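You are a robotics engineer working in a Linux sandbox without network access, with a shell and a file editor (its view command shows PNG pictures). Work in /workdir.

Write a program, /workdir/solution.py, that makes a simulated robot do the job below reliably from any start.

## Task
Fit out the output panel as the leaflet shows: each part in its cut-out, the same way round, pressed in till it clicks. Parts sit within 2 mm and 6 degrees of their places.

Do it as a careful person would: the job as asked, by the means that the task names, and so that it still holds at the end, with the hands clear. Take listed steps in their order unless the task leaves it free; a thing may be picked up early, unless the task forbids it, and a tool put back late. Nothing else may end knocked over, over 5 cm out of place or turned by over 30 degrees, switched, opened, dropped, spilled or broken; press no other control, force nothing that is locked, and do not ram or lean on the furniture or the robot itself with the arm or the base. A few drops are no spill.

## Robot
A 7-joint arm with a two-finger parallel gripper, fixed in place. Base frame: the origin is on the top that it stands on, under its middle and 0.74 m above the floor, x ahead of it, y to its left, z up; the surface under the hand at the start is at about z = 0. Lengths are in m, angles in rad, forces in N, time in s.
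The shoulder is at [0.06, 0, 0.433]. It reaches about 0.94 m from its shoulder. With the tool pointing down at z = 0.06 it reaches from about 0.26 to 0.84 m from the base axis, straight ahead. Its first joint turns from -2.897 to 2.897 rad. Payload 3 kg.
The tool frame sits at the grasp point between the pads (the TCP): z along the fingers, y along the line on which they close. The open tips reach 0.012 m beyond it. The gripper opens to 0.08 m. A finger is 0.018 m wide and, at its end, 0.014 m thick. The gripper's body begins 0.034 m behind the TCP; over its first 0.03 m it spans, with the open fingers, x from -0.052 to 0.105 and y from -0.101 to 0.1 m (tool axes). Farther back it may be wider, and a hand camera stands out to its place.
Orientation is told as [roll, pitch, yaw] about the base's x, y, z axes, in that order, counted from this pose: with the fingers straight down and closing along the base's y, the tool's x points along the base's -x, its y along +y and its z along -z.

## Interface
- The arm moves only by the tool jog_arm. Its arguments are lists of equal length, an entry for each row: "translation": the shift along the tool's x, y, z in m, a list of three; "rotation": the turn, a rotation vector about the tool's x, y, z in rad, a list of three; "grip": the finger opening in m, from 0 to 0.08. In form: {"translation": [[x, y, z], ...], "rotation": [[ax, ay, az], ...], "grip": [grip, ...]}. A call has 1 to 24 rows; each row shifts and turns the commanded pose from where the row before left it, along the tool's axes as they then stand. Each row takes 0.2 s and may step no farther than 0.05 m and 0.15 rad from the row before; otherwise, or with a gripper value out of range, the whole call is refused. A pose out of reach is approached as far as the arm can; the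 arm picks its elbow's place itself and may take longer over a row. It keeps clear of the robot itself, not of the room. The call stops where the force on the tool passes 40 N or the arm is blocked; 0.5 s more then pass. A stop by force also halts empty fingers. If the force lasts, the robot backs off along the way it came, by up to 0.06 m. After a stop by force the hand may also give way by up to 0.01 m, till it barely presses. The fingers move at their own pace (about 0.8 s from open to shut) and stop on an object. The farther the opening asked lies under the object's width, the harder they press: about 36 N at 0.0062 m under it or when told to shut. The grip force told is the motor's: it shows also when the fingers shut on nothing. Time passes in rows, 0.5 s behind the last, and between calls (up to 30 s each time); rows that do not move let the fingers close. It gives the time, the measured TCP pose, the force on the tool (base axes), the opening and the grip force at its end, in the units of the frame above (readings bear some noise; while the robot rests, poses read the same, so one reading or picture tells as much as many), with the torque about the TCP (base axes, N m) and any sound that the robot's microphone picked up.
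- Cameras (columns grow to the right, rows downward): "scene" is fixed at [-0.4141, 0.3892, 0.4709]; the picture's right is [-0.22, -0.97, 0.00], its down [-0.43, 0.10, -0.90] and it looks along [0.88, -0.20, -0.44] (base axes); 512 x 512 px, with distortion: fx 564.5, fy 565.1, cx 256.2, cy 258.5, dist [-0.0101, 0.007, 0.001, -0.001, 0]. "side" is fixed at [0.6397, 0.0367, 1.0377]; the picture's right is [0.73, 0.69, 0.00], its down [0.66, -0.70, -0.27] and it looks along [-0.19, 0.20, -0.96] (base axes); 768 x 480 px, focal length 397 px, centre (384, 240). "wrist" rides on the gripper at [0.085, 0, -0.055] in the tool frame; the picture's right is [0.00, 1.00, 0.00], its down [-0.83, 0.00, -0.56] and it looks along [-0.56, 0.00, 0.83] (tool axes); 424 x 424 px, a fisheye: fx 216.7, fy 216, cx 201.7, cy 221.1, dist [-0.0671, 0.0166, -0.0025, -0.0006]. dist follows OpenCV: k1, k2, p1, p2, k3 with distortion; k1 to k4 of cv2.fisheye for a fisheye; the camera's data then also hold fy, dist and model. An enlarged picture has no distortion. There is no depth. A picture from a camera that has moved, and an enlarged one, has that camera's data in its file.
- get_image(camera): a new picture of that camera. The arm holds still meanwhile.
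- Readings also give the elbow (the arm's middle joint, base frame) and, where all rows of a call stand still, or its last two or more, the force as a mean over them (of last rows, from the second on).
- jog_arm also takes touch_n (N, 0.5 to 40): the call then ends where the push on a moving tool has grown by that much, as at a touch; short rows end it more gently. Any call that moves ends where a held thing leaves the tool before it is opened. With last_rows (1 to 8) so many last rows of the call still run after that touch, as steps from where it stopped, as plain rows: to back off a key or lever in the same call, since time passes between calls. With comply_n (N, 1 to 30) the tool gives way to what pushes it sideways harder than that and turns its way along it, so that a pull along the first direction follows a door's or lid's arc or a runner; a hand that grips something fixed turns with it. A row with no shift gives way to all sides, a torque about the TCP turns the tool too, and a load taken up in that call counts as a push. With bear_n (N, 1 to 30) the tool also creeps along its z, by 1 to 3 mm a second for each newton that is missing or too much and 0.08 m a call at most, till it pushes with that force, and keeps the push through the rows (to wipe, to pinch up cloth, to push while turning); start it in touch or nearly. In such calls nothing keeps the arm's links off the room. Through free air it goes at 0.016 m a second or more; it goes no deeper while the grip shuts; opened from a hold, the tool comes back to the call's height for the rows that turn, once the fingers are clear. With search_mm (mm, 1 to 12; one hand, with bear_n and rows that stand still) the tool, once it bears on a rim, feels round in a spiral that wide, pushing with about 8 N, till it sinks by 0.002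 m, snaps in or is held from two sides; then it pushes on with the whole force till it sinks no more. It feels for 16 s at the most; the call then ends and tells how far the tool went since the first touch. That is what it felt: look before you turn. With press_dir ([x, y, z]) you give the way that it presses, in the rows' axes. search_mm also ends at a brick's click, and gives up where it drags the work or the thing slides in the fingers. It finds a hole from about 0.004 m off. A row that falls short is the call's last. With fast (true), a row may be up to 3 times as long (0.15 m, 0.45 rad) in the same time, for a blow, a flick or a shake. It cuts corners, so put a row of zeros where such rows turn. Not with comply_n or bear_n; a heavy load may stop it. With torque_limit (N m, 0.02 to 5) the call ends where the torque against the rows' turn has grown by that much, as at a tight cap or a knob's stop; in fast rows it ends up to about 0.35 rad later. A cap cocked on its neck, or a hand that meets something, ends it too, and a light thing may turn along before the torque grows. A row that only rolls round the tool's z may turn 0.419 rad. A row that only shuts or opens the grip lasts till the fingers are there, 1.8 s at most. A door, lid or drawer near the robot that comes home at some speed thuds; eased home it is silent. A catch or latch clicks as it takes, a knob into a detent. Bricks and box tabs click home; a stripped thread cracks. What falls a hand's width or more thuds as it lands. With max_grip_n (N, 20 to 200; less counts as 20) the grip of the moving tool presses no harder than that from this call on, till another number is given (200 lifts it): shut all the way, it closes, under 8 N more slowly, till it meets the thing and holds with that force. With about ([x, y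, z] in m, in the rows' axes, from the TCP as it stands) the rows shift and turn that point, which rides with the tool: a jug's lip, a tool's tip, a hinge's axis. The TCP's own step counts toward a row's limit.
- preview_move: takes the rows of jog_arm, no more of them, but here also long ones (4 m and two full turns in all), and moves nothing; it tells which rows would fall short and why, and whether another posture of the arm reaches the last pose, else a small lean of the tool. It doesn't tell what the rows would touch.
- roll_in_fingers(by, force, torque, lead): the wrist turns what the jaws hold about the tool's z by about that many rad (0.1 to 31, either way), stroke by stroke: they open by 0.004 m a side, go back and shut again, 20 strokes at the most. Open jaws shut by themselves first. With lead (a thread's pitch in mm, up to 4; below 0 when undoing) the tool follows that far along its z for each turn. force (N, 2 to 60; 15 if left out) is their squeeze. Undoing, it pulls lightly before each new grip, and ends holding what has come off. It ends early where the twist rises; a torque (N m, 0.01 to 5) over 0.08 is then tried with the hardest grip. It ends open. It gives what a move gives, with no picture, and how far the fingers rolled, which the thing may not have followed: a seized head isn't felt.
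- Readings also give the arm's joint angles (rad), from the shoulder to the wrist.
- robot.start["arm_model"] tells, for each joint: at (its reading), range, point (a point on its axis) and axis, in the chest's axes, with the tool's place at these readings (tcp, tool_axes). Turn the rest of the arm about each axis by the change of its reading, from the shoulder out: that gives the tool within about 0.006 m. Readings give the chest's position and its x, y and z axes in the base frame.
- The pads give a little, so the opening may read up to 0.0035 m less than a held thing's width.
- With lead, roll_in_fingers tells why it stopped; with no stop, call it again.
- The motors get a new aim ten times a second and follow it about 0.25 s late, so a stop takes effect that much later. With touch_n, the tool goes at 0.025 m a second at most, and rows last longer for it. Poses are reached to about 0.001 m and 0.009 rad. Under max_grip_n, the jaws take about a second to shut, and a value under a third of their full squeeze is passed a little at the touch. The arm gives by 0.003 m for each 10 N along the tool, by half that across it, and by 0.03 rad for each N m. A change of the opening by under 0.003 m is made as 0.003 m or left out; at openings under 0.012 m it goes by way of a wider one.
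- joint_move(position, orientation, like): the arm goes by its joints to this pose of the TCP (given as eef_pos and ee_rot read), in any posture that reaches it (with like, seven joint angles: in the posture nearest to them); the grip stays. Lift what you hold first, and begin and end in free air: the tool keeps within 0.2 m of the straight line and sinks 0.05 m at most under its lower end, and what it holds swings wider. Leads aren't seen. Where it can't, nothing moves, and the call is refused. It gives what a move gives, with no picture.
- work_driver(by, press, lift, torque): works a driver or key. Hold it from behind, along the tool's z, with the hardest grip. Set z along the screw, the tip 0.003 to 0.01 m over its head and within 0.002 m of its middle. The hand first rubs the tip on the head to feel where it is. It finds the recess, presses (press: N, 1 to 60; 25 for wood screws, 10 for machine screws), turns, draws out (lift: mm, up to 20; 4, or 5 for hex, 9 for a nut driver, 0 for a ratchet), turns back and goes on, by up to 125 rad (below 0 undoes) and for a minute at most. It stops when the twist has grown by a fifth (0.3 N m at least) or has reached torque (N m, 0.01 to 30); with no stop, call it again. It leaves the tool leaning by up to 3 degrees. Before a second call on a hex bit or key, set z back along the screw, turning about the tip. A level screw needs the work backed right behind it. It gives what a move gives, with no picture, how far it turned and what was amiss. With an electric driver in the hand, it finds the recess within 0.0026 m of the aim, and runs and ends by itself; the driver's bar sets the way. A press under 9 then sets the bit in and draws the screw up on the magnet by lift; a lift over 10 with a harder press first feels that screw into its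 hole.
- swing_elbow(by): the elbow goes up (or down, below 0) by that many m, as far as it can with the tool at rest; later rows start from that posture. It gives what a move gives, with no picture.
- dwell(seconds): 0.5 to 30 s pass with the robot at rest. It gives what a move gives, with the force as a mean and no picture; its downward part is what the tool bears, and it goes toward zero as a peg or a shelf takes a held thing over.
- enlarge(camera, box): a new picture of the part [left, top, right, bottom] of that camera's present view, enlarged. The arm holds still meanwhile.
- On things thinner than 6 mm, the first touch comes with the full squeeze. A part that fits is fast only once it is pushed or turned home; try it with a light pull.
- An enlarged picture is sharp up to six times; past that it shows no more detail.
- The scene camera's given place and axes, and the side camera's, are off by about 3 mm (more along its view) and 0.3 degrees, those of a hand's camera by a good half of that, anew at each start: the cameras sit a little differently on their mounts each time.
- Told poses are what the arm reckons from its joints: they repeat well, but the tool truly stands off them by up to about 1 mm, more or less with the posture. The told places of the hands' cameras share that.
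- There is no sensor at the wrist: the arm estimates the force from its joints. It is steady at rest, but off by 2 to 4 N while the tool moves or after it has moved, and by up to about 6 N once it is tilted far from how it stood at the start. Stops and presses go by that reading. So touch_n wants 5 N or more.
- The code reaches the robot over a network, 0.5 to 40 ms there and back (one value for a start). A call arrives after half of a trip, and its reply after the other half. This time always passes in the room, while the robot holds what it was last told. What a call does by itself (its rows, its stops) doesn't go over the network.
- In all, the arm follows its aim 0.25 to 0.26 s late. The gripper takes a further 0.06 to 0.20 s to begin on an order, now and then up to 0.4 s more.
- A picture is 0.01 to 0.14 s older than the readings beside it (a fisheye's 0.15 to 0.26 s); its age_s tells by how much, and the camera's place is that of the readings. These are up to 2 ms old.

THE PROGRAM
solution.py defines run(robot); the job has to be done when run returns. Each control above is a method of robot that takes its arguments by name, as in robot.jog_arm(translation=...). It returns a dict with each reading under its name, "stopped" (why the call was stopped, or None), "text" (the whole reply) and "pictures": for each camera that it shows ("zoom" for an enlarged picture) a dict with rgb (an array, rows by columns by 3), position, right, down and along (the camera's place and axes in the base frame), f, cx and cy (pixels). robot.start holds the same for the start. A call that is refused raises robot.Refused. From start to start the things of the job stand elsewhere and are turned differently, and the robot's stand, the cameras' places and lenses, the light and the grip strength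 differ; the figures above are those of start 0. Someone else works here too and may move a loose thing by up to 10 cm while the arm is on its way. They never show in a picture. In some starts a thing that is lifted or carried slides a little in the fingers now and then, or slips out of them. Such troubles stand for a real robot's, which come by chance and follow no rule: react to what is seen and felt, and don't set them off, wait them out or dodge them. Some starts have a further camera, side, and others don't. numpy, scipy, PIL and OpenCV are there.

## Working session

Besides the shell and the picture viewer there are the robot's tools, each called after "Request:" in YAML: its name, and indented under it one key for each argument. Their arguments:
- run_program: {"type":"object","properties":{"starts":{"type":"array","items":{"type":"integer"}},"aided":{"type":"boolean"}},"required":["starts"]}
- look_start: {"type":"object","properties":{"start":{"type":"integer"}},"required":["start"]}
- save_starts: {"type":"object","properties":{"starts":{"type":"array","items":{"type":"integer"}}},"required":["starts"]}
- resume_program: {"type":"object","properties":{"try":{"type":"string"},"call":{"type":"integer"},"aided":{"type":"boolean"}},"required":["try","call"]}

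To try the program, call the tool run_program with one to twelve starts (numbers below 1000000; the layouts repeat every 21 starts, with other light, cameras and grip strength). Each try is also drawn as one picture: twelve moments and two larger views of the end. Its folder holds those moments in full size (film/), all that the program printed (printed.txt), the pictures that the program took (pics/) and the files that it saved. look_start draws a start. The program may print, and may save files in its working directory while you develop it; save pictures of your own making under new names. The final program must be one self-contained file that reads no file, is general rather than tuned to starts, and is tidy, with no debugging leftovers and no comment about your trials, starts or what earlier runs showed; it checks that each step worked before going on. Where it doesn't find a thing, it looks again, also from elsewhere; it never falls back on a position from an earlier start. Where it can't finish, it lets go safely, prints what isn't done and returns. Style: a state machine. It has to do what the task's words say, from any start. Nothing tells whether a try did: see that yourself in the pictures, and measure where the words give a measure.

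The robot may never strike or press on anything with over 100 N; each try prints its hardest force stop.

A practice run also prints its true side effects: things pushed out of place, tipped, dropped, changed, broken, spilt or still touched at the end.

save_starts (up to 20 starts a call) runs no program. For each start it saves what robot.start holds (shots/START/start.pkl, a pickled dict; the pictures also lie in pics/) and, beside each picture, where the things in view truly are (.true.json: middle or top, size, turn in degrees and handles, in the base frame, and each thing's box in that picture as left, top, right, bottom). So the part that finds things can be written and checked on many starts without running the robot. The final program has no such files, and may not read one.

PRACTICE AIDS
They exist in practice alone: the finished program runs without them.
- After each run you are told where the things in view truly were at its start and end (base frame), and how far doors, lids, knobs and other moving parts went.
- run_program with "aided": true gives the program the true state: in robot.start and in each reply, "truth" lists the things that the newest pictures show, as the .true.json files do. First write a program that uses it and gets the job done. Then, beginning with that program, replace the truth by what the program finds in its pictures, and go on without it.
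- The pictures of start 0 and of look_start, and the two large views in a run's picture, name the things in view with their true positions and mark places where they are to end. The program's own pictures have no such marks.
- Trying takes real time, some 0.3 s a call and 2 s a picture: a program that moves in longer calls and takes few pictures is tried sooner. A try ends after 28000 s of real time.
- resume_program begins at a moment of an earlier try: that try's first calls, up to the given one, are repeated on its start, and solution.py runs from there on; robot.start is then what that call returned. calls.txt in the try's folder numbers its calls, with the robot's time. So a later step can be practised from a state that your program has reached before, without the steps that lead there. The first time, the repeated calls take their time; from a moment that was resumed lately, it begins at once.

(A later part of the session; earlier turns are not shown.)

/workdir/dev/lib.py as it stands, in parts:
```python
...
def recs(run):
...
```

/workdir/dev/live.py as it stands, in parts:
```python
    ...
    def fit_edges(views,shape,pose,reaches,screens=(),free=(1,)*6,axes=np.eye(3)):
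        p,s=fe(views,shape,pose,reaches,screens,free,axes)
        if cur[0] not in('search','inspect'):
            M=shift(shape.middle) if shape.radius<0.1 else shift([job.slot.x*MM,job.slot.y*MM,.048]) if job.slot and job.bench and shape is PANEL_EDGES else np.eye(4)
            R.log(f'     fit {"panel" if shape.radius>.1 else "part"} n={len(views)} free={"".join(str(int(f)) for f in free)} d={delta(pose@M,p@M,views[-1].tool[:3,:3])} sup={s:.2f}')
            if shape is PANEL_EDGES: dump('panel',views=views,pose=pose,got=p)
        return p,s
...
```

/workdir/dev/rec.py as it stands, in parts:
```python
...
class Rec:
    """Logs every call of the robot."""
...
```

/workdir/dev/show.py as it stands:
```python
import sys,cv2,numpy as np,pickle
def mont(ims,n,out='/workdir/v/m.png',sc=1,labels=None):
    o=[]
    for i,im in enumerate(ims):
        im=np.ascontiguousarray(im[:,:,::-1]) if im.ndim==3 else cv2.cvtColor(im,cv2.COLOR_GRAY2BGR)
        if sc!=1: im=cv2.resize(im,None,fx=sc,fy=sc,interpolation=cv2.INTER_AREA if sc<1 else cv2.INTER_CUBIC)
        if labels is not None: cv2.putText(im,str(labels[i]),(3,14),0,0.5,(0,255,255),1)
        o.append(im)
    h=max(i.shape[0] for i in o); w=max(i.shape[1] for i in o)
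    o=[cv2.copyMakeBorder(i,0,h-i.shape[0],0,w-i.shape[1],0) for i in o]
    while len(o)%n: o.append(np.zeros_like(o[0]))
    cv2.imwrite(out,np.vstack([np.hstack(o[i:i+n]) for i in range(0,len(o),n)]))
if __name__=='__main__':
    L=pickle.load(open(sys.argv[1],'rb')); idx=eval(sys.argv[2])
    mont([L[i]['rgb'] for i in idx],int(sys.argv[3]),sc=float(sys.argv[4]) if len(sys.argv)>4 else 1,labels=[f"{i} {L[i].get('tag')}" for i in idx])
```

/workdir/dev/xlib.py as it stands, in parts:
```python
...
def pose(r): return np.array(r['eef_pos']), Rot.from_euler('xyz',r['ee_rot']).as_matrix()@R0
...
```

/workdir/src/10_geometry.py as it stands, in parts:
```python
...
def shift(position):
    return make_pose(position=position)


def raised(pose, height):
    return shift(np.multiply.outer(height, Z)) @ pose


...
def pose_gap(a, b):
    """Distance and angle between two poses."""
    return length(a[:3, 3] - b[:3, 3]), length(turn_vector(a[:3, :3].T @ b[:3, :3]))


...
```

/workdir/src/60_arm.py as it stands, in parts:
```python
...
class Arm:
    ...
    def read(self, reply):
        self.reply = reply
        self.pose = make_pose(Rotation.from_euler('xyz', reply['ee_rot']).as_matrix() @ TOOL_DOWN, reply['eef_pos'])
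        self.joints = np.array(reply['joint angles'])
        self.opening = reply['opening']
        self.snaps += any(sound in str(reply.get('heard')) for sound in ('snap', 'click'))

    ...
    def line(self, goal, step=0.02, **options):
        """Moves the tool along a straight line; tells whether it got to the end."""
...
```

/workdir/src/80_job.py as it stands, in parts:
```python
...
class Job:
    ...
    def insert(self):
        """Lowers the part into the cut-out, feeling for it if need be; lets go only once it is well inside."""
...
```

Request:
resume_program:
  try: "018_start63"
  call: 463

```text
start 63: the program ran to its end; ended at 646 s after 20 calls; force stops 1, the hardest at 58 N; side effects: fp lamp is still touched; picture: runs/019_start63/film.png
truly, at the start (base frame, m): mains outlet middle [0.049, 0.336, 0.023], turned 165.0 degrees; mains outlet middle [0.272, 0.14, 0.021], turned 101.0 degrees; volt meter middle [0.773, 0.179, 0.014], turned 67.0 degrees; charging module middle [0.639, 0.173, 0.024], turned -24.0 degrees; rocker switch middle [0.695, 0.345, 0.031], turned 0.0 degrees; reset breaker middle [0.623, 0.423, 0.017], turned 23.0 degrees; pilot lamp middle [0.732, 0.393, 0.022], turned 16.0 degrees; panel leaflet middle [0.362, 0.572, 0.133], turned -2.0 degrees; output panel middle [0.405, 0.29, 0.042], turned 0.0 degrees; output panel pallet middle [0.405, 0.29, 0.023], turned 0.0 degrees
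truly, at the end (base frame, m): mains outlet middle [0.315, 0.288, 0.038], turned 0.0 degrees; mains outlet middle [0.373, 0.288, 0.038], turned 0.0 degrees; volt meter middle [0.441, 0.312, 0.039], turned 0.0 degrees; charging module middle [0.442, 0.264, 0.037], turned 180.0 degrees; rocker switch middle [0.503, 0.31, 0.041], turned 0.0 degrees; reset breaker middle [0.623, 0.423, 0.017], turned 23.0 degrees; pilot lamp middle [0.514, 0.263, 0.041], turned 150.0 degrees; output panel middle [0.405, 0.29, 0.042], turned 0.0 degrees; output panel pallet middle [0.405, 0.29, 0.023], turned 0.0 degrees; panel leaflet middle [0.362, 0.572, 0.133], turned -2.0 degrees
0 [514.6 264.3  82. ] [-0.3, 3.8, 5.8] [-0.21, 0.1, 0.08]  
1 [514.5 264.2  81. ] [-0.9, 2.8, 6.2] [-0.22, 0.02, 0.1]  
2 [514.6 264.4  80.5] [-0.6, 2.9, 8.2] [-0.26, 0.07, 0.13]  
3 [514.9 264.7  79.8] [-1.2, 2.5, 10.4] [-0.23, 0.05, 0.12]  
4 [514.6 264.4  79.7] [-0.1, 3.8, 10.1] [-0.25, -0.03, 0.09]  
5 [514.9 264.8  79.3] [-2.0, 3.1, 12.9] [-0.28, -0.02, 0.08]  
6 [514.6 264.3  79.2] [-1.6, 3.5, 12.6] [-0.26, -0.12, 0.09]  
7 [514.8 264.5  79. ] [-1.6, 3.7, 15.1] [-0.27, -0.12, 0.08]  
8 [514.8 264.5  78.7] [-2.4, 3.6, 17.2] [-0.29, -0.08, 0.06]  
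9 [514.9 264.6  78.2] [-3.4, 2.8, 19.6] [-0.25, -0.11, 0.11]  
10 [515.  264.6  77.9] [-4.6, 2.3, 22.5] [-0.28, -0.16, 0.11]  
11 [515.  264.6  77.9] [-5.2, 2.1, 23.6] [-0.29, -0.16, 0.12]  
12 [514.9 264.9  77.5] [-5.9, 1.9, 25.6] [-0.31, -0.12, 0.11]  
13 [514.9 265.   77.4] [-9.0, 1.1, 29.3] [-0.32, -0.08, 0.1]  
14 [515.  265.   77.4] [-10.2, 0.7, 31.8] [-0.35, -0.07, 0.07]  
15 [515.  265.1  77.3] [-11.0, 0.3, 34.4] [-0.36, -0.06, 0.06]  
16 [514.6 265.2  71.2] [-1.7, -0.1, 2.6] [0.0, -0.27, 0.09] snap stopped in row 1: the force on the tool passed its limit at
```

```bash
cd /workdir; cat > solution.py <<'E'
import sys; sys.path.insert(0,'/workdir/dev')
from lib import *
from rec import Rec
def run(robot):
    a=Arm.__new__(Arm); a.robot=Rec(robot); a.snaps=0; a.read(robot.dwell(seconds=0.5)); a.aim=a.pose; a.grip=0
    print('rest',a.reply['wrist_force'],(a.pose[:3,3]/MM).round(1))
    a.line(shift([0.0,-0.0008,-0.002])@a.aim); f0=np.array(a.reply['wrist_force']); print('free',f0,(a.pose[:3,3]/MM).round(1))
    a.line(raised(a.aim,-3*MM))
    for i in range(26):
        f=np.array(a.reply['wrist_force'])-f0
        a.line(shift([f[0]*0.15*MM,f[1]*0.15*MM,-1*MM])@a.aim); r=a.reply
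        print(i,(a.aim[:3,3]/MM).round(1),(a.pose[:3,3]/MM).round(1),r['wrist_force'],r.get('heard') or '',(r['stopped'] or '')[:60])
        if r['stopped'] or a.snaps: break
E
```

```text
(no output)
```

Request:
resume_program:
  try: "018_start63"
  call: 463

```text
start 63: the program ran to its end; ended at 644 s after 17 calls; force stops 0; side effects: fp lamp is still touched; picture: runs/020_start63/film.png
truly, at the start (base frame, m): mains outlet middle [0.049, 0.336, 0.023], turned 165.0 degrees; mains outlet middle [0.272, 0.14, 0.021], turned 101.0 degrees; volt meter middle [0.773, 0.179, 0.014], turned 67.0 degrees; charging module middle [0.639, 0.173, 0.024], turned -24.0 degrees; rocker switch middle [0.695, 0.345, 0.031], turned 0.0 degrees; reset breaker middle [0.623, 0.423, 0.017], turned 23.0 degrees; pilot lamp middle [0.732, 0.393, 0.022], turned 16.0 degrees; panel leaflet middle [0.362, 0.572, 0.133], turned -2.0 degrees; output panel middle [0.405, 0.29, 0.042], turned 0.0 degrees; output panel pallet middle [0.405, 0.29, 0.023], turned 0.0 degrees
truly, at the end (base frame, m): mains outlet middle [0.315, 0.288, 0.038], turned 0.0 degrees; mains outlet middle [0.373, 0.288, 0.038], turned 0.0 degrees; volt meter middle [0.441, 0.312, 0.039], turned 0.0 degrees; charging module middle [0.441, 0.264, 0.037], turned 180.0 degrees; rocker switch middle [0.503, 0.31, 0.041], turned 0.0 degrees; reset breaker middle [0.623, 0.423, 0.017], turned 23.0 degrees; pilot lamp middle [0.514, 0.263, 0.042], turned 150.0 degrees; output panel middle [0.405, 0.29, 0.042], turned 0.0 degrees; output panel pallet middle [0.405, 0.29, 0.023], turned 0.0 degrees; panel leaflet middle [0.362, 0.572, 0.133], turned -2.0 degrees
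rest [-1.4, -1.0, 2.8] [513.6 264.3  87.2]
free [-1.3  0.7  5.5] [514.1 263.5  86.2]
0 [513.7 263.5  81.2] [513.9 263.6  82.4] [-0.7, 1.1, 5.5]  
1 [513.8 263.6  80.2] [514.5 263.7  81.5] [-1.0, 2.5, 7.1]  
2 [513.8 263.8  79.2] [513.8 264.3  80.1] [-0.4, 2.4, 6.7]  
3 [514.  264.1  78.2] [514.3 264.5  79.9] [-1.4, 1.8, 9.0]  
4 [513.9 264.2  77.2] [514.3 264.5  79.9] [-1.4, 1.9, 8.9]  
5 [513.9 264.4  76.2] [514.6 264.6  79.1] [-3.4, 0.1, 10.8]  
6 [513.6 264.3  75.2] [514.6 264.5  79. ] [-2.9, 0.5, 13.5]  
7 [513.4 264.3  74.2] [514.6 264.5  79. ] [-2.7, 0.6, 13.4]  
8 [513.2 264.3  73.2] [514.3 264.6  78.8] [-2.0, -0.1, 14.6]  
9 [513.1 264.2  72.2] [514.5 264.8  78.4] [-3.8, -0.1, 17.7]  
10 [512.7 264.1  71.2] [514.9 265.1  78. ] [-3.0, -0.3, 20.4]  
11 [512.4 263.9  70.2] [514.9 264.8  77.9] [-2.7, 0.8, 20.1]  
12 [512.2 263.9  69.2] [513.4 264.6  74.4] [-0.5, 2.2, 12.0]  
13 [512.3 264.1  68.2] [513.4 264.7  72.2] [-2.7, 0.0, 11.2] snap
```

```bash
cd /workdir; python - <<'E'
import re,glob,collections
T=collections.defaultdict(list)
for f in sorted(glob.glob('runs/01[58]*/log.txt')):
    for m in re.finditer(r'fit part n=(\d+) [^\n]*d=\[([^]]*)\] sup=(\S+)\n\s+sits_right ([a-z ]+) (True|False)',open(f).read()):
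        d=[float(x) for x in m[2].split()]; T[m[4],m[1]].append((float(m[3]),round((d[0]**2+d[1]**2+d[2]**2)**.5,1),f.split('start')[1][:2]))
for k,v in sorted(T.items()): print(k,len(v),sorted(v)[:6],'max off',sorted(x[1] for x in v)[-3:])
E
sed -n '/def press/,/# --- Ending/p' src/80_job.py
```

```text
('charging module', '1') 19 [(0.81, 0.5, '68'), (0.82, 0.6, '75'), (0.83, 0.3, '66'), (0.83, 0.4, '76'), (0.83, 0.7, '73'), (0.85, 0.5, '71')] max off [1.0, 1.1, 1.1]
('charging module', '4') 18 [(0.68, 0.8, '61'), (0.69, 0.7, '72'), (0.7, 0.6, '57'), (0.72, 0.5, '66'), (0.72, 0.8, '71'), (0.74, 0.4, '74')] max off [0.8, 0.8, 1.0]
('mains outlet', '1') 43 [(0.44, 3.0, '51'), (0.49, 0.6, '51'), (0.83, 0.7, '56'), (0.84, 0.3, '76'), (0.85, 0.6, '71'), (0.85, 0.7, '81')] max off [1.0, 1.1, 3.0]
('mains outlet', '4') 36 [(0.62, 0.3, '74'), (0.63, 0.6, '59'), (0.65, 1.0, '61'), (0.66, 0.6, '72'), (0.67, 0.8, '59'), (0.68, 0.3, '57')] max off [0.9, 1.0, 1.0]
('pilot lamp', '1') 23 [(0.5, 1.3, '63'), (0.5, 1.3, '63'), (0.51, 1.7, '68'), (0.79, 1.2, '72'), (0.8, 0.6, '61'), (0.8, 0.8, '81')] max off [1.3, 1.3, 1.7]
('pilot lamp', '4') 18 [(0.65, 1.1, '61'), (0.7, 0.3, '66'), (0.7, 0.7, '76'), (0.71, 0.2, '72'), (0.73, 0.2, '58'), (0.73, 0.8, '59')] max off [0.8, 1.1, 1.1]
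('reset breaker', '1') 18 [(0.7, 0.3, '65'), (0.73, 0.5, '72'), (0.74, 0.1, '76'), (0.76, 1.2, '66'), (0.77, 0.4, '81'), (0.77, 0.9, '56')] max off [1.0, 1.1, 1.2]
('reset breaker', '4') 18 [(0.43, 0.2, '66'), (0.49, 0.3, '57'), (0.51, 0.1, '61'), (0.52, 0.7, '68'), (0.52, 0.7, '71'), (0.56, 0.5, '72')] max off [0.7, 0.7, 0.8]
('rocker switch', '1') 19 [(0.72, 0.5, '72'), (0.73, 0.7, '68'), (0.74, 0.1, '57'), (0.74, 0.2, '70'), (0.74, 0.4, '59'), (0.75, 0.3, '71')] max off [0.7, 0.9, 0.9]
('rocker switch', '4') 18 [(0.5, 0.3, '61'), (0.59, 0.2, '66'), (0.62, 0.2, '72'), (0.64, 0.5, '76'), (0.65, 0.5, '43'), (0.66, 0.3, '58')] max off [0.6, 0.7, 1.1]
('volt meter', '1') 20 [(0.6, 0.3, '72'), (0.6, 0.4, '68'), (0.6, 0.5, '66'), (0.63, 0.6, '58'), (0.64, 0.5, '57'), (0.64, 1.0, '76')] max off [0.9, 1.0, 1.0]
('volt meter', '4') 18 [(0.43, 0.9, '74'), (0.47, 0.3, '58'), (0.51, 0.6, '43'), (0.51, 0.6, '59'), (0.51, 0.7, '61'), (0.51, 0.8, '72')] max off [0.9, 1.0, 1.0]
    def press(self):
        """Pushes the part home with the fingertips, sparing any control on it."""
        arm, kind, axes = self.arm, self.part.kind, self.move.placing.station.tool[:3, :3]
        top = carry(self.seat, (kind.face if np.isfinite(kind.ledge) else kind.height) * MM * Z)
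        tip = np.array([-5 * MM * np.sign(axes[2, 0]) * (abs(axes[2, 0]) > 4 * DEG), 0, FINGERTIP])
        tool = make_pose(axes, top - axes @ tip)
        arm.set_grip(self.move.grasp.widths[0] - 2 * kind.ledge * MM)
        arm.line(raised(tool, max(arm.pose[2, 3] - tool[2, 3], 20 * MM)))
        for force in (28, 32, 36):
            arm.line(raised(tool, 3 * MM), 3 * MM, touch_n=8)
            inside = arm.pose[2, 3] - tool[2, 3] < (kind.neck - 4) * MM
            if inside:
                arm.line(raised(tool, -14 * MM), 1.5 * MM, touch_n=force)
            self.proud = arm.pose[2, 3] - tool[2, 3]
            if arm.snaps > self.snaps or not inside:
                break
            arm.line(raised(tool, self.proud + 4 * MM))
        self.presses += 1
        arm.line(raised(tool, 45 * MM))
        return self.verify

    def sits_right(self, slot, views):
        """Whether the views show a part seated in this slot, the right way round."""
        kind, seat = slot.kind, self.bench.pallet @ slot.seat
        screens = [(SHEET_SCREEN, self.bench.pallet)]
        pose, support = fit_edges(views, kind.shape, seat, (2, 1.2, 0.7), screens, (1, 1, 0, 0, 0, not kind.round))
        off, askew = pose_gap(pose, seat)
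        return support > 0.3 and off < 2 * MM and askew < 4 * DEG

    def verify(self):
        """Checks by sound, depth and sight that the part is home."""
        bench, part, slot = self.bench, self.part, self.move.placing.slot
        part.pose = bench.pallet @ slot.seat
        clicked, flush = self.arm.snaps > self.snaps, self.proud < 2 * MM
        in_place = self.sits_right(slot, [self.glance()])
        if clicked and (flush or in_place) or flush and in_place and self.presses > 1:
            bench.loose.remove(part)
            bench.fitted[slot] = part
            self.picks = 0
            print(f'Fitted: {slot.kind.name}' + ('' if clicked else ' (no click was heard)'))
            return self.choose
        if self.presses < 2:
            return self.press
        part.pose = raised(part.pose, max(self.proud, 0))
        return self.inspect

    # --- Ending ----------------------------------------------------------------------------------
```

```bash
cd /workdir/dev; cat > t8.py <<'E'
from lib import *
rows=[]
for run in sorted(glob.glob('../runs/018*'))+['../runs/015_start51']:
    for r in recs(os.path.basename(run)):
        if r['tag']!='sits_right': continue
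        slot=SLOTS[r['slot']]; b=r['bench']; kind=slot.kind; seat=b.pallet@slot.seat; scr=[(SHEET_SCREEN,b.pallet)]; m=[]
        for h in (0,4,8,12):
            P=raised(seat,h*MM); p,s=fit_edges(r['views'],kind.shape,P,(1.5,1,0.7),scr,(1,1,0,0,0,not kind.round)); m.append(s-0.1*pose_gap(p,P)[0]/MM)
        rows.append((round(m[0]-max(m[1:]),2),run[-2:],r['n'],kind.name[-6:],len(r['views']),np.round(m,2).tolist()))
for x in sorted(rows)[:14]: print(x)
print(len(rows),min(x[5][0] for x in rows if x[0]>0))
E
export OMP_NUM_THREADS=1 OPENBLAS_NUM_THREADS=1; python t8.py
```

```text
(np.float64(-0.58), '51', 359, 'outlet', 1, [0.04, 0.06, 0.23, 0.62])
(np.float64(-0.48), '68', 443, 't lamp', 1, [0.35, 0.46, 0.84, 0.44])
(np.float64(-0.41), '63', 489, 't lamp', 1, [0.37, 0.56, 0.78, 0.43])
(np.float64(-0.4), '63', 475, 't lamp', 1, [0.35, 0.36, 0.75, 0.4])
(np.float64(-0.1), '63', 560, 't lamp', 1, [0.76, 0.79, 0.82, 0.87])
(np.float64(-0.06), '74', 574, ' meter', 4, [0.34, 0.4, 0.27, 0.26])
(np.float64(-0.01), '63', 546, 't lamp', 1, [0.88, 0.89, 0.88, 0.4])
(np.float64(0.06), '68', 555, 'reaker', 4, [0.45, 0.39, 0.25, 0.13])
(np.float64(0.07), '71', 566, 'reaker', 4, [0.46, 0.39, 0.25, 0.15])
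(np.float64(0.07), '75', 307, 'module', 1, [0.79, 0.72, 0.37, 0.22])
(np.float64(0.08), '74', 574, 'outlet', 4, [0.58, 0.5, 0.17, 0.26])
(np.float64(0.09), '81', 589, ' meter', 4, [0.5, 0.41, 0.27, 0.19])
(np.float64(0.1), '74', 219, ' meter', 1, [0.57, 0.47, 0.21, 0.21])
(np.float64(0.11), '76', 573, 'reaker', 4, [0.52, 0.41, 0.27, 0.18])
166 0.41
```

```bash
cd /workdir && wc -l src/*.py && cat src/00_head.py src/60_arm.py
```

```text
    18 src/00_head.py
    87 src/10_geometry.py
   214 src/15_shapes.py
   117 src/20_things.py
   115 src/30_kinematics.py
   235 src/40_vision.py
    99 src/50_bench.py
   359 src/55_recognition.py
   205 src/60_arm.py
   280 src/70_planning.py
   431 src/80_job.py
  2160 total
"""Fits out the output panel: finds the spilled parts, stands each one up, sets it into its
cut-out in the leaflet's order and presses it home.

Lengths are in m unless a name or a table says mm.  Poses are 4 x 4 matrices.
"""
from dataclasses import dataclass, field
from functools import cache, cached_property
from itertools import islice, product

import cv2
import numpy as np
from scipy.ndimage import gaussian_filter, maximum_filter
from scipy.sparse.csgraph import dijkstra
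from scipy.spatial.transform import Rotation

MM = 1e-3
DEG = np.pi / 180
X, Y, Z = np.eye(3)
# ---------------------------------------------------------------------------------------------
# Moving the arm and taking pictures
# ---------------------------------------------------------------------------------------------

TRAVEL_ROOM = 12 * MM


def room_to_move(joints, bulk, obstacles):
    """For each posture, the least gap between the obstacles and the arm with `bulk` on its tool."""
    return np.minimum(clearance(bulk.at(tool_pose(joints)), obstacles), clearance(arm_boxes(joints), obstacles))


def joint_path(start, end):
    return np.linspace(start, end, int(length(end - start) / 0.02) + 2)


def routes(start, goal, bulk, obstacles):
    """Yields clear ways between two postures as lists of postures, the shortest first.

    Near an end that is tight itself a way may be as tight, and it may leave a box that the arm's
    own coarse boxes overlap at the outset.
    """
    obstacles = obstacles.only([clearance(arm_boxes(start[None]), obstacles.only([i]))[0] > 0
                                for i in range(len(obstacles.halves))])
    ends = np.array([start, goal])
    end_room = room_to_move(ends, bulk, obstacles)

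    def is_clear(path):
        needed = (end_room - 2 * MM + 0.04 * length(path[:, None] - ends)).min(1)
        return room_to_move(path, bulk, obstacles) >= np.minimum(needed, TRAVEL_ROOM)

    near = np.repeat(ends, 3, 0)
    lifted, cost = best_postures(raised(tool_pose(near), np.tile([0.04, 0.1, 0.2], 2)), near)
    tucked = [[heading, lean, 0, elbow, 0, wrist, end[6]]
              for heading in (*(ends[:, 0] + ends[:, 2]), -0.8, 0, 0.8) for end in ends
              for lean, elbow, wrist in ((0.1, 2.0, 1.0), (-0.2, 2.5, 0.85), (-0.6, 2.65, 1.1))]
    stops = np.vstack([lifted[np.isfinite(cost)], tucked])
    stops = np.vstack([ends, stops[is_clear(stops)]])
    costs = length(stops[:, None] - stops) + 0.3
    checked = set()
    for _ in range(150):
        before = dijkstra(costs, indices=1, return_predecessors=True)[1]
        if before[0] < 0:
            return
        way = [0]
        while way[-1] != 1:
            way.append(before[way[-1]])
        for leg in zip(way, way[1:]):
            if leg not in checked and not is_clear(joint_path(*stops[list(leg)])).all():
                break
            checked.add(leg)
        else:
            yield stops[way[1:]]
            leg = tuple(way[:2])
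        costs[leg] = costs[leg[::-1]] = np.inf


def pieces(start, end):
    """Postures that cut a move by joints into parts in which the tool stays near a straight line."""
    path = tool_pose(np.linspace(start, end, 13))[:, :3, 3]
    bulge = length(path - np.linspace(path[0], path[-1], 13)).max()
    sag = min(path[0, 2], path[-1, 2]) - path[:, 2].min()
    if bulge < 0.12 and sag < 0.03:
        return [end]
    return pieces(start, (start + end) / 2) + pieces((start + end) / 2, end)


class Arm:
    """The robot's controls in terms of poses.  `aim` is the pose last commanded."""

    def __init__(self, robot):
        self.robot = robot
        self.mount = np.eye(4)
        self.load = None
        self.snaps = 0
        self.read(robot.start)
        self.aim, self.grip = self.pose, FULL_OPENING
        self.lens = View(robot.start['pictures']['wrist'], self.mount, self.opening)

    def read(self, reply):
        self.reply = reply
        self.pose = make_pose(Rotation.from_euler('xyz', reply['ee_rot']).as_matrix() @ TOOL_DOWN, reply['eef_pos'])
        self.joints = np.array(reply['joint angles'])
        self.opening = reply['opening']
        self.snaps += any(sound in str(reply.get('heard')) for sound in ('snap', 'click'))

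    @property
    def bulk(self):
        """The hand and what it holds, in the tool's frame."""
        return Boxes.join([HAND_BOXES, finger_boxes(self.opening)] + ([self.load] if self.load else []))

    def line(self, goal, step=0.02, **options):
        """Moves the tool along a straight line; tells whether it got to the end."""
        distance, angle = pose_gap(self.aim, goal)
        count = int(max(1, np.ceil(distance / step), np.ceil(angle / 0.1)))
        twist = turn_vector(self.aim[:3, :3].T @ goal[:3, :3]) / count
        stride = (goal[:3, 3] - self.aim[:3, 3]) / count
        shifts = (stride @ (self.aim[:3, :3] @ turn(np.outer(np.arange(count), twist)))).tolist()
        for first in range(0, count, 24):
            rows = shifts[first:first + 24]
            self.read(self.robot.jog_arm(translation=rows, rotation=[twist.tolist()] * len(rows),
                                         grip=[self.grip] * len(rows), **options))
            if self.reply['stopped']:
                self.aim = self.pose
                return False
        self.aim = goal
        return pose_gap(self.pose, goal)[0] < 5 * MM

    def set_grip(self, opening, **options):
        self.grip = float(np.clip(opening, 0, FULL_OPENING))
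        self.read(self.robot.jog_arm(translation=[[0, 0, 0]], rotation=[[0, 0, 0]], grip=[self.grip], **options))

    def feel_for_hole(self):
        """Bears down lightly and feels round till what the hand holds sinks in."""
        self.read(self.robot.jog_arm(translation=[[0, 0, 0]] * 2, rotation=[[0, 0, 0]] * 2, grip=[self.grip] * 2,
                                     bear_n=10, search_mm=4, press_dir=(-self.pose[2, :3]).tolist()))
        self.aim = self.pose

    def settle(self):
        self.read(self.robot.dwell(seconds=0.5))

    def swing(self, joints):
        """Moves by joints, in halves where the robot finds no way at once; tells whether it got there."""
        ahead = pieces(self.joints, joints)
        while ahead:
            goal = tool_pose(ahead[0])
            angles = Rotation.from_matrix(goal[:3, :3] @ TOOL_DOWN).as_euler('xyz')
            try:
                self.read(self.robot.joint_move(position=goal[:3, 3].tolist(), orientation=angles.tolist(),
                                                like=ahead[0].tolist()))
            except self.robot.Refused:
                if length(ahead[0] - self.joints) < 0.3 or len(ahead) > 12:
                    return False
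                ahead.insert(0, (self.joints + ahead[0]) / 2)
                continue
            self.aim = self.pose if self.reply['stopped'] else goal
            if self.reply['stopped']:
                return False
            ahead.pop(0)
        return True

    def travel(self, joints, obstacles):
        """Goes to a posture round the obstacles; tells whether the arm got there."""
        for attempt in range(3):
            way = next(islice(routes(self.joints, joints, self.bulk, obstacles), attempt, None), None)
            if way is None:
                return False
            if all(self.swing(posture) for posture in way):
                return True
            if self.reply['stopped']:
                return False
        return False

    def overview(self):
        """The whole picture of the hand's camera."""
        self.settle()
        return View(self.robot.get_image(camera='wrist')['pictures']['wrist'], self.mount, self.opening)

    def close_up(self, point, radius):
        """An enlarged picture of a ball round a point."""
        self.lens.pose = self.pose @ CAMERA_IN_TOOL @ self.mount
        ball = carry(invert(self.lens.pose), point + radius * sphere_points(60))
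        plane = np.clip(ball[:, :2] / np.maximum(ball[:, 2:], 1e-3), -1.7, 1.7)
        frame = grid(*np.linspace(plane.min(0), plane.max(0), 7).T, [1.0])
        u, v = self.lens.project(carry(self.lens.pose, frame)).T.reshape(2, 7, 7) + 0.5
        low, high = np.array([u[0].max(), v[:, 0].max()]), np.array([u[-1].min(), v[:, -1].min()])
        half = np.maximum((high - low) / 2, 16)
        middle = np.clip((low + high) / 2, half, self.lens.size - half)
        box = [int(round(edge)) for edge in (*(middle - half), *(middle + half))]
        return View(self.robot.enlarge(camera='wrist', box=box)['pictures']['zoom'], self.mount, self.opening)

    def look_round(self, bench, spots, radius, distance, slants):
        """Close-ups of the spots from as many places as there are slants, well apart."""
        spots = np.array(spots)
        target = spots.mean(0)
        azimuth, slant, far = grid(np.arange(0, 360, 15) * DEG, np.array([5, 20, 35, 48, 60]) * DEG, [1, 1.3, 1.7]).T
        level = about_z(azimuth) @ TOOL_DOWN
        sight = (level @ about_y(-slant))[:, :, 2]
        eyes = target - (distance * far)[:, None] * sight
        over_fingers = max(0, (length(spots - target).max() + radius) / distance - 0.3)
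        axes = level @ about_y(CAMERA_SLANT - slant - 0.8 * over_fingers) @ CAMERA_IN_TOOL[:3, :3]
        joints, cost = best_postures(make_pose(axes, eyes) @ invert(CAMERA_IN_TOOL))
        obstacles = bench.obstacles()
        cost = 0.25 * cost + 0.8 * (far - 1)
        cost[room_to_move(joints, self.bulk, obstacles) < 1.5 * TRAVEL_ROOM] = np.inf
        ring = (0.7 if len(spots) > 1 else 0.25) * radius * np.array([X, Y, -X, -Y, 0 * Z])
        in_sight = bench.in_sight(eyes, (spots[:, None] + ring).reshape(-1, 3))
        wanted, apart = np.ones(in_sight.shape[1]), np.full(len(cost), 55 * DEG)
        views, slants = [], list(slants)
        for _ in range(len(slants) + 4):
            total = (cost + 0.05 * length(joints - self.joints) + 0.7 * np.abs(slant - slants[0] * DEG)
                     - 1.3 * apart - 2.5 * in_sight @ wanted / wanted.sum())
            best = total.argmin()
            if not np.isfinite(total[best]):
                break
            cost[best] = np.inf
            if self.travel(joints[best], obstacles):
                self.settle()
                views += [self.close_up(spot, radius) for spot in spots]
                apart = np.minimum(apart, angle_between(sight, sight[best]))
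                wanted[in_sight[best]] *= 0.4
                slants.pop(0)
                if not slants:
                    break
        return views
```

```bash
cd /workdir && cat src/80_job.py
```

```text
# ---------------------------------------------------------------------------------------------
# The job
# ---------------------------------------------------------------------------------------------

GRIP_FORCE = 30.0
HOVER = 2.5 * MM            # of a part's foot over the panel, while it is lined up
PICKS_PER_PART = 14
REGIONS = [(-250, 0), (270, 0), (10, -130), (10, 130), (-300, -250), (300, -250), (-480, 0), (480, 0)]


class Stuck(Exception):
    """The job cannot go on."""


def likely_holds(hold, grasp):
    """A part's poses in the tool's frame once the jaws have centred it and turned it square, or not quite."""
    pad = carry(hold @ grasp, 5 * MM * Z)
    across = hold[:3, :3] @ grasp[:3, 1]
    squaring = unit(np.cross(across, Y)) * angle_between(across, Y)
    return [nudge(hold, np.r_[-pad[1] * Y, share * squaring], pad) for share in (1, 0.75, 0.5, 0.25, 0)]


class Job:
    """A state machine: each state is a method that does one step, checks it and returns the next."""

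    def __init__(self, robot):
        self.arm = Arm(robot)
        self.rng = np.random.default_rng(0)
        self.bench = None
        self.hints, self.regions, self.sweeps = [], list(REGIONS), 0
        self.awkward = []                       # where the parts lie that the hand could not get at
        self.part = self.move = None
        self.hold, self.other_holds = None, []  # the held part's pose in the tool's frame
        self.pallet = None                      # as it shows from over the cut-out in hand
        self.proud = 0.0                        # by how much a pressed part stands over its seat
        self.picks = self.presses = self.snaps = 0

    def run(self):
        state = self.rise
        while state:
            try:
                state = state()
            except (Stuck, self.arm.robot.Refused) as reason:
                print(f'Cannot go on: {reason}')
                state = None if state == self.let_go else self.let_go
        self.report()

    @property
    def slot(self):
        """The next cut-out in the leaflet's order."""
        return next((slot for slot in SLOTS if self.bench is None or slot not in self.bench.fitted), None)

    # --- Finding the way about -------------------------------------------------------------------

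    def rise(self):
        """Lifts the hand for a wide view and brings the arm away from the post on its stand."""
        arm = self.arm
        arm.grip = 0.0
        arm.line(raised(arm.pose, max(0.02, 0.38 - arm.pose[2, 3])), 0.04)
        for _ in range(8):
            if clearance(arm_boxes(arm.joints[None]), STAND_BOXES.only([-1]), 0.08)[0] > 0.07:
                break
            arm.line(nudge(arm.aim, np.r_[0, 0, 0, 0, 0, -0.15 * np.sign(arm.joints[0])], SHOULDER), 0.04)
        return self.locate_pallet

    def locate_pallet(self):
        arm = self.arm
        for heading in (None, 0.0, 0.8, -0.8):
            if heading is not None:
                arm.travel(np.array([heading, -0.2, 0, 2.2, 0, 1.15, 0]), STAND_BOXES)
            view = arm.overview()
            pallet, score = find_pallet(view)
            pallet, support = fit_edges([view], FIXTURE, pallet, (10, 7, 5, 4), free=(1, 1, 0, 0, 0, 1))
            if score > 0.3 and support > 0.45:
                self.bench = Bench(pallet)
                return self.locate_leaflet
        raise Stuck('the panel is nowhere to be seen')

    def locate_leaflet(self):
        """Finds the board that the leaflet stands on, so as to keep clear of it."""
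        bench, views = self.bench, []
        for slants in ((20, 20), (35, 5)):
            views += self.arm.look_round(bench, [bench.point(x, 200, 80) for x in (-130, 130)], 0.2, 0.48, slants)
            leaflet, support = find_leaflet(views, bench.pallet)
            if support > 0.35:
                bench.leaflet = leaflet
                break
        return self.measure_panel

    def measure_panel(self):
        bench, views = self.bench, []
        for enough, slants in ((0.7, (35, 5, 48, 20)), (0.5, (20, 35, 20, 35))):
            views += self.arm.look_round(bench, bench.panel_halves, 0.065, 0.22, slants)
            pallet, mount, support = calibrate(views, bench.pallet)
            if support > enough:
                bench.pallet, self.arm.mount = pallet, mount
                bench.white = panel_colour(views, bench)
                return self.choose
        raise Stuck('the cut-outs of the panel cannot be made out')

    # --- Finding the parts -----------------------------------------------------------------------

    def choose(self):
        """Decides which part to deal with next."""
        bench, slot = self.bench, self.slot
        if slot is None:
            return self.final_check
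        options = [part for part in bench.loose if part.kind is slot.kind]
        if not options or any(map(bench.missing, KINDS)) and (self.hints or self.regions):
            return self.search
        self.part = min(options, key=lambda part: part.tilt)
        return self.inspect

    def search(self):
        """Looks for missing parts: closely where something was noticed, else over the next region."""
        bench = self.bench
        if self.hints:
            self.look_closely(self.hints.pop(0))
        elif self.regions:
            x, y = self.regions.pop(0)
            tiles = [bench.point(x + i, y + j, 15) for i in (-90, 90) for j in (-100, 100)]
            slants = (35, 5, 48) if self.sweeps else (20, 20, 35)
            views = self.arm.look_round(bench, tiles, 0.12, 0.38, slants)
            self.hints = interpret(views, bench, bench.point(x, y, 0), (200, 220), self.rng)[1][:6]
        elif self.sweeps < 2:
            self.regions, self.sweeps = list(REGIONS), self.sweeps + 1
        else:
            raise Stuck(f'no {self.slot.kind.name} can be found')
        return self.choose

    def look_closely(self, point, slants=(35, 35, 35)):
        views = self.arm.look_round(self.bench, [point], 0.05, 0.19, slants)
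        return interpret(views, self.bench, point, (45, 45), self.rng)[0]

    def inspect(self):
        """Measures just how the chosen part lies."""
        kind, point = self.part.kind, self.part.centre
        for slants in ((35, 35, 35), (5, 20, 48, 48)):
            found = [part for part in self.look_closely(point, slants) if part.kind is kind]
            if found:
                self.part = min(found, key=lambda part: length(part.centre - point))
                if self.part.facing_known or self.part.tilt > 5 * DEG:
                    return self.plan
        return self.plan if found else self.lose(point)

    def lose(self, point):
        """Forgets a part that is no longer where it was, and has it looked for round a point."""
        if self.part in self.bench.loose:
            self.bench.loose.remove(self.part)
        self.arm.load = self.hold = None
        self.count_pick()
        self.hints, self.sweeps = [], 0
        self.regions = [carry(invert(self.bench.pallet), point)[:2] / MM, *REGIONS]
        return self.choose

    def count_pick(self):
        self.picks += 1
        if self.picks > PICKS_PER_PART:
            raise Stuck(f'too many tries at the {self.slot.kind.name}')

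    # --- Taking a part ---------------------------------------------------------------------------

    def plan(self):
        """Plans to fit the part or to stand it up; if it is hemmed in, turns to a neighbour first."""
        bench, part, slot = self.bench, self.part, self.slot
        self.count_pick()
        self.move = plan_move(part, slot, bench)
        if self.move:
            return self.reach
        self.awkward.append(part.centre)
        others = [other for other in bench.loose if length(other.centre - self.awkward[0]) < 0.12
                  and all(length(other.centre - point) > 8 * MM for point in self.awkward)]
        if not others:
            raise Stuck(f'the hand cannot get at the {slot.kind.name}')
        self.part = min(others, key=lambda other: length(other.centre - self.awkward[0]))
        return self.inspect

    def glance(self):
        """A picture of the part from where the hand is."""
        self.arm.settle()
        return self.arm.close_up(self.part.centre, self.part.kind.shape.radius + 12 * MM)

    def still_there(self, views):
        """Checks the part against the newest view, and corrects its place from all of them."""
        bench, part = self.bench, self.part
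        shape, screens, reaches = part.kind.shape, bench.scenery(without=[part]), (2.5, 1.5, 1, 0.7)
        area, shown = skin_of(part.kind, 400).agreement(part.pose, [Evidence(views[-1], bench, without=[part])])
        pose, support = fit_edges(views[-1:], shape, part.pose, reaches, screens, (1, 1, 0, 0, 0, 0))
        if shown > 80 and support + max(area / shown, -0.1) < 0.5:
            return False
        if len(views) > 1:
            pose, support = fit_edges(views, shape, part.pose, reaches, screens, (1, 1, 1, 0, 0, 0))
        if support > 0.35 and pose_gap(pose, part.pose)[0] < 4 * MM:
            part.pose = pose
        return True

    def reach(self):
        """Brings the open jaws round the part."""
        arm, part, pick = self.arm, self.part, self.move.pick
        planned = part.centre
        arm.set_grip(pick.opening)
        self.bench.tried.append(pick.tool)
        if not arm.travel(pick.joints, self.bench.obstacles()):
            return self.inspect
        views = [self.glance()]
        if not self.still_there(views):
            return self.inspect
        tool = shift(part.centre - planned) @ pick.tool
        arm.line(shift(0.75 * (pick.mouth - pick.tool)[:3, 3]) @ tool)
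        arm.line(tool, 5 * MM, touch_n=10)
        if pose_gap(arm.pose, tool)[0] < 3 * MM and self.still_there([*views, self.glance()]):
            return self.grip
        return self.withdraw

    def withdraw(self):
        """Takes the open hand back from the part."""
        self.arm.set_grip(self.move.pick.opening)
        self.arm.line(self.move.pick.mouth)
        return self.inspect

    def grip(self):
        """Closes the jaws and lifts the part."""
        arm, part, grasp = self.arm, self.part, self.move.grasp
        holds = likely_holds(invert(arm.pose) @ part.pose, grasp.poses[0])
        arm.set_grip(0, max_grip_n=GRIP_FORCE)
        if not -3.5 * MM < arm.opening - grasp.widths[0] < 2 * MM:
            return self.withdraw
        self.hold, self.other_holds, self.awkward = holds[0], holds[1:], []
        if not arm.line(self.move.pick.mouth, 5 * MM, touch_n=15) and self.holding:
            arm.line(raised(arm.pose, LANE / 2), 5 * MM)
        return self.carry_over

    # --- Carrying it -----------------------------------------------------------------------------

    @property
    def holding(self):
        return self.arm.opening > 6 * MM

    def measure_hold(self):
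        """Sees how the part sits in the jaws; tells how far it has slid and turned."""
        arm, part, before = self.arm, self.part, self.hold
        part.pose = arm.pose @ self.hold
        view = self.glance()
        part.pose = arm.pose @ self.hold
        pose, support = find_in_hand(view, part, arm.pose @ np.array([self.hold, *self.other_holds]), self.bench)
        self.other_holds = []
        if support > 0.35:
            part.pose = pose
        self.hold = invert(arm.pose) @ part.pose
        arm.load = part.kind.boxes.at(self.hold)
        return pose_gap(before, self.hold)

    def carry_over(self):
        """Takes the part to the mouth of the lane that leads to its goal."""
        arm, bench, part, move = self.arm, self.bench, self.part, self.move
        failures = 0
        for _ in range(6):
            if not self.holding:
                return self.lose(arm.pose[:3, 3])
            self.measure_hold()
            slid, turned = pose_gap(invert(self.hold), move.grasp.poses[0])
            if failures > 1 or slid > 1.5 * MM or turned > 4 * DEG:
                move.grasp.poses[0] = invert(self.hold)
                slot = move.placing.slot if failures < 2 else None
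                move.placing = (slot and plan_seating(part, move.grasp, slot, bench)
                                or plan_placing(part, move.grasp, np.zeros(1), bench)[1] or move.placing)
            station = move.placing.station
            away, askew = pose_gap(arm.pose, station.mouth)
            if away < 8 * MM and askew < 5 * DEG:
                return self.line_up if move.placing.slot else self.set_down
            if not arm.travel(station.joints, bench.obstacles(without=[part])) and self.holding:
                bench.tried.append(station.tool)
                failures += 1
        self.put_down_here()
        return self.lose(arm.pose[:3, 3])

    def set_down(self):
        """Lowers the part till it touches, and lets it go."""
        arm, placing = self.arm, self.move.placing
        tool = placing.goal @ invert(self.hold)
        if arm.line(raised(tool, 4 * MM), 5 * MM, touch_n=10):
            arm.line(raised(tool, -3 * MM), 0.7 * MM, touch_n=5)
        if not self.holding:
            return self.lose(arm.pose[:3, 3])
        self.part.pose = arm.pose @ self.hold
        self.release(placing.station.opening)
        arm.line(placing.station.mouth)
        return self.inspect if self.part.kind is self.slot.kind else self.choose

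    def release(self, opening):
        self.arm.aim = self.arm.pose
        self.arm.set_grip(opening)
        self.arm.load = self.hold = None

    def put_down_here(self):
        """Lowers what the hand holds till it touches, and lifts the empty hand."""
        arm = self.arm
        if self.hold is not None and self.holding:
            arm.line(raised(arm.pose, -arm.pose[2, 3]), 2 * MM, touch_n=6)
            self.release(arm.opening + 10 * MM)
        arm.line(raised(arm.pose, LANE), 5 * MM, touch_n=10)

    # --- Fitting it ------------------------------------------------------------------------------

    @property
    def seat(self):
        """The pose that the part is to have in its cut-out."""
        placing = self.move.placing
        facing = make_pose(self.bench.pallet[:3, :3].T @ placing.goal[:3, :3])
        return self.pallet @ placing.slot.seat @ facing

    def sight_panel(self, heights, reaches):
        """Corrects the panel's place by a picture that shows it along with the held part."""
        bench, slot = self.bench, self.move.placing.slot
        view = self.arm.close_up(bench.point(slot.x, slot.y, PANEL_TOP), 0.06)
        screens = [(part.kind.shape, part.pose) for part in bench.parts()]
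        pallet, support = max((fit_edges([view], PANEL_EDGES, raised(self.pallet, height * MM), reaches, screens,
                                         (1, 1, 1, 0, 0, 1)) for height in heights), key=lambda fit: fit[1])
        if support > 0.65:
            self.pallet = pallet

    def line_up(self):
        """Holds the part just over its cut-out."""
        arm = self.arm
        self.pallet, self.snaps = self.bench.pallet, arm.snaps
        self.sight_panel((0, -2.5, 2.5), (2.5, 1.8, 1.2, 0.7, 0.5))
        for _ in range(3):
            arm.line(raised(self.seat, self.part.kind.neck * MM + HOVER) @ invert(self.hold), 5 * MM, touch_n=10)
            if not self.holding:
                return self.lose(arm.pose[:3, 3])
            slid, turned = self.measure_hold()
            if slid > 3 * MM or turned > 6 * DEG:
                break
            self.sight_panel((0,), (1.5, 1, 0.7, 0.5))
            if length((self.part.pose - self.seat)[:2, 3]) < 2 * MM:
                return self.insert
        return self.back_off

    def back_off(self):
        """Lifts the part off the panel again, for a new start."""
        self.count_pick()
        self.arm.line(raised(self.arm.pose, 40 * MM))
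        return self.carry_over

    def insert(self):
        """Lowers the part into the cut-out, feeling for it if need be; lets go only once it is well inside."""
        arm, placing = self.arm, self.move.placing
        seated = self.seat @ invert(self.hold)
        on_rim = raised(seated, self.part.kind.neck * MM)
        goal = raised(seated, (placing.goal - self.bench.pallet @ placing.slot.seat)[2, 3])
        deep_enough = max(goal[2, 3] + 3 * MM, on_rim[2, 3] - 9 * MM)
        arm.line(raised(on_rim, HOVER))
        arm.line(goal, 1.5 * MM, touch_n=12)
        if self.holding and arm.pose[2, 3] > deep_enough:
            arm.feel_for_hole()
        if not self.holding:
            return self.lose(arm.pose[:3, 3])
        if arm.pose[2, 3] > deep_enough or length((arm.pose - goal)[:2, 3]) > 6 * MM:
            return self.back_off
        self.release(placing.station.opening)
        arm.line(raised(arm.pose, 22 * MM))
        self.presses = 0
        return self.press

    def press(self):
        """Pushes the part home with the fingertips, sparing any control on it."""
        arm, kind, axes = self.arm, self.part.kind, self.move.placing.station.tool[:3, :3]
        top = carry(self.seat, (kind.face if np.isfinite(kind.ledge) else kind.height) * MM * Z)
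        tip = np.array([-5 * MM * np.sign(axes[2, 0]) * (abs(axes[2, 0]) > 4 * DEG), 0, FINGERTIP])
        tool = make_pose(axes, top - axes @ tip)
        arm.set_grip(self.move.grasp.widths[0] - 2 * kind.ledge * MM)
        arm.line(raised(tool, max(arm.pose[2, 3] - tool[2, 3], 20 * MM)))
        for force in (28, 32, 36):
            arm.line(raised(tool, 3 * MM), 3 * MM, touch_n=8)
            inside = arm.pose[2, 3] - tool[2, 3] < (kind.neck - 4) * MM
            if inside:
                arm.line(raised(tool, -14 * MM), 1.5 * MM, touch_n=force)
            self.proud = arm.pose[2, 3] - tool[2, 3]
            if arm.snaps > self.snaps or not inside:
                break
            arm.line(raised(tool, self.proud + 4 * MM))
        self.presses += 1
        arm.line(raised(tool, 45 * MM))
        return self.verify

    def sits_right(self, slot, views):
        """Whether the views show a part seated in this slot, the right way round."""
        kind, seat = slot.kind, self.bench.pallet @ slot.seat
        screens = [(SHEET_SCREEN, self.bench.pallet)]
        pose, support = fit_edges(views, kind.shape, seat, (2, 1.2, 0.7), screens, (1, 1, 0, 0, 0, not kind.round))
        off, askew = pose_gap(pose, seat)
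        return support > 0.3 and off < 2 * MM and askew < 4 * DEG

    def verify(self):
        """Checks by sound, depth and sight that the part is home."""
        bench, part, slot = self.bench, self.part, self.move.placing.slot
        part.pose = bench.pallet @ slot.seat
        clicked, flush = self.arm.snaps > self.snaps, self.proud < 2 * MM
        in_place = self.sits_right(slot, [self.glance()])
        if clicked and (flush or in_place) or flush and in_place and self.presses > 1:
            bench.loose.remove(part)
            bench.fitted[slot] = part
            self.picks = 0
            print(f'Fitted: {slot.kind.name}' + ('' if clicked else ' (no click was heard)'))
            return self.choose
        if self.presses < 2:
            return self.press
        part.pose = raised(part.pose, max(self.proud, 0))
        return self.inspect

    # --- Ending ----------------------------------------------------------------------------------

    def final_check(self):
        bench = self.bench
        views = self.arm.look_round(bench, bench.panel_halves, 0.065, 0.25, (35, 20))
        for slot in SLOTS:
            if not self.sits_right(slot, views):
                del bench.fitted[slot]
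        return None

    def let_go(self):
        self.put_down_here()
        return None

    def report(self):
        left = [slot.kind.name for slot in SLOTS if self.bench is None or slot not in self.bench.fitted]
        print(f'Not fitted: {", ".join(left)}' if left else 'All parts are fitted.')


def run(robot):
    Job(robot).run()
```

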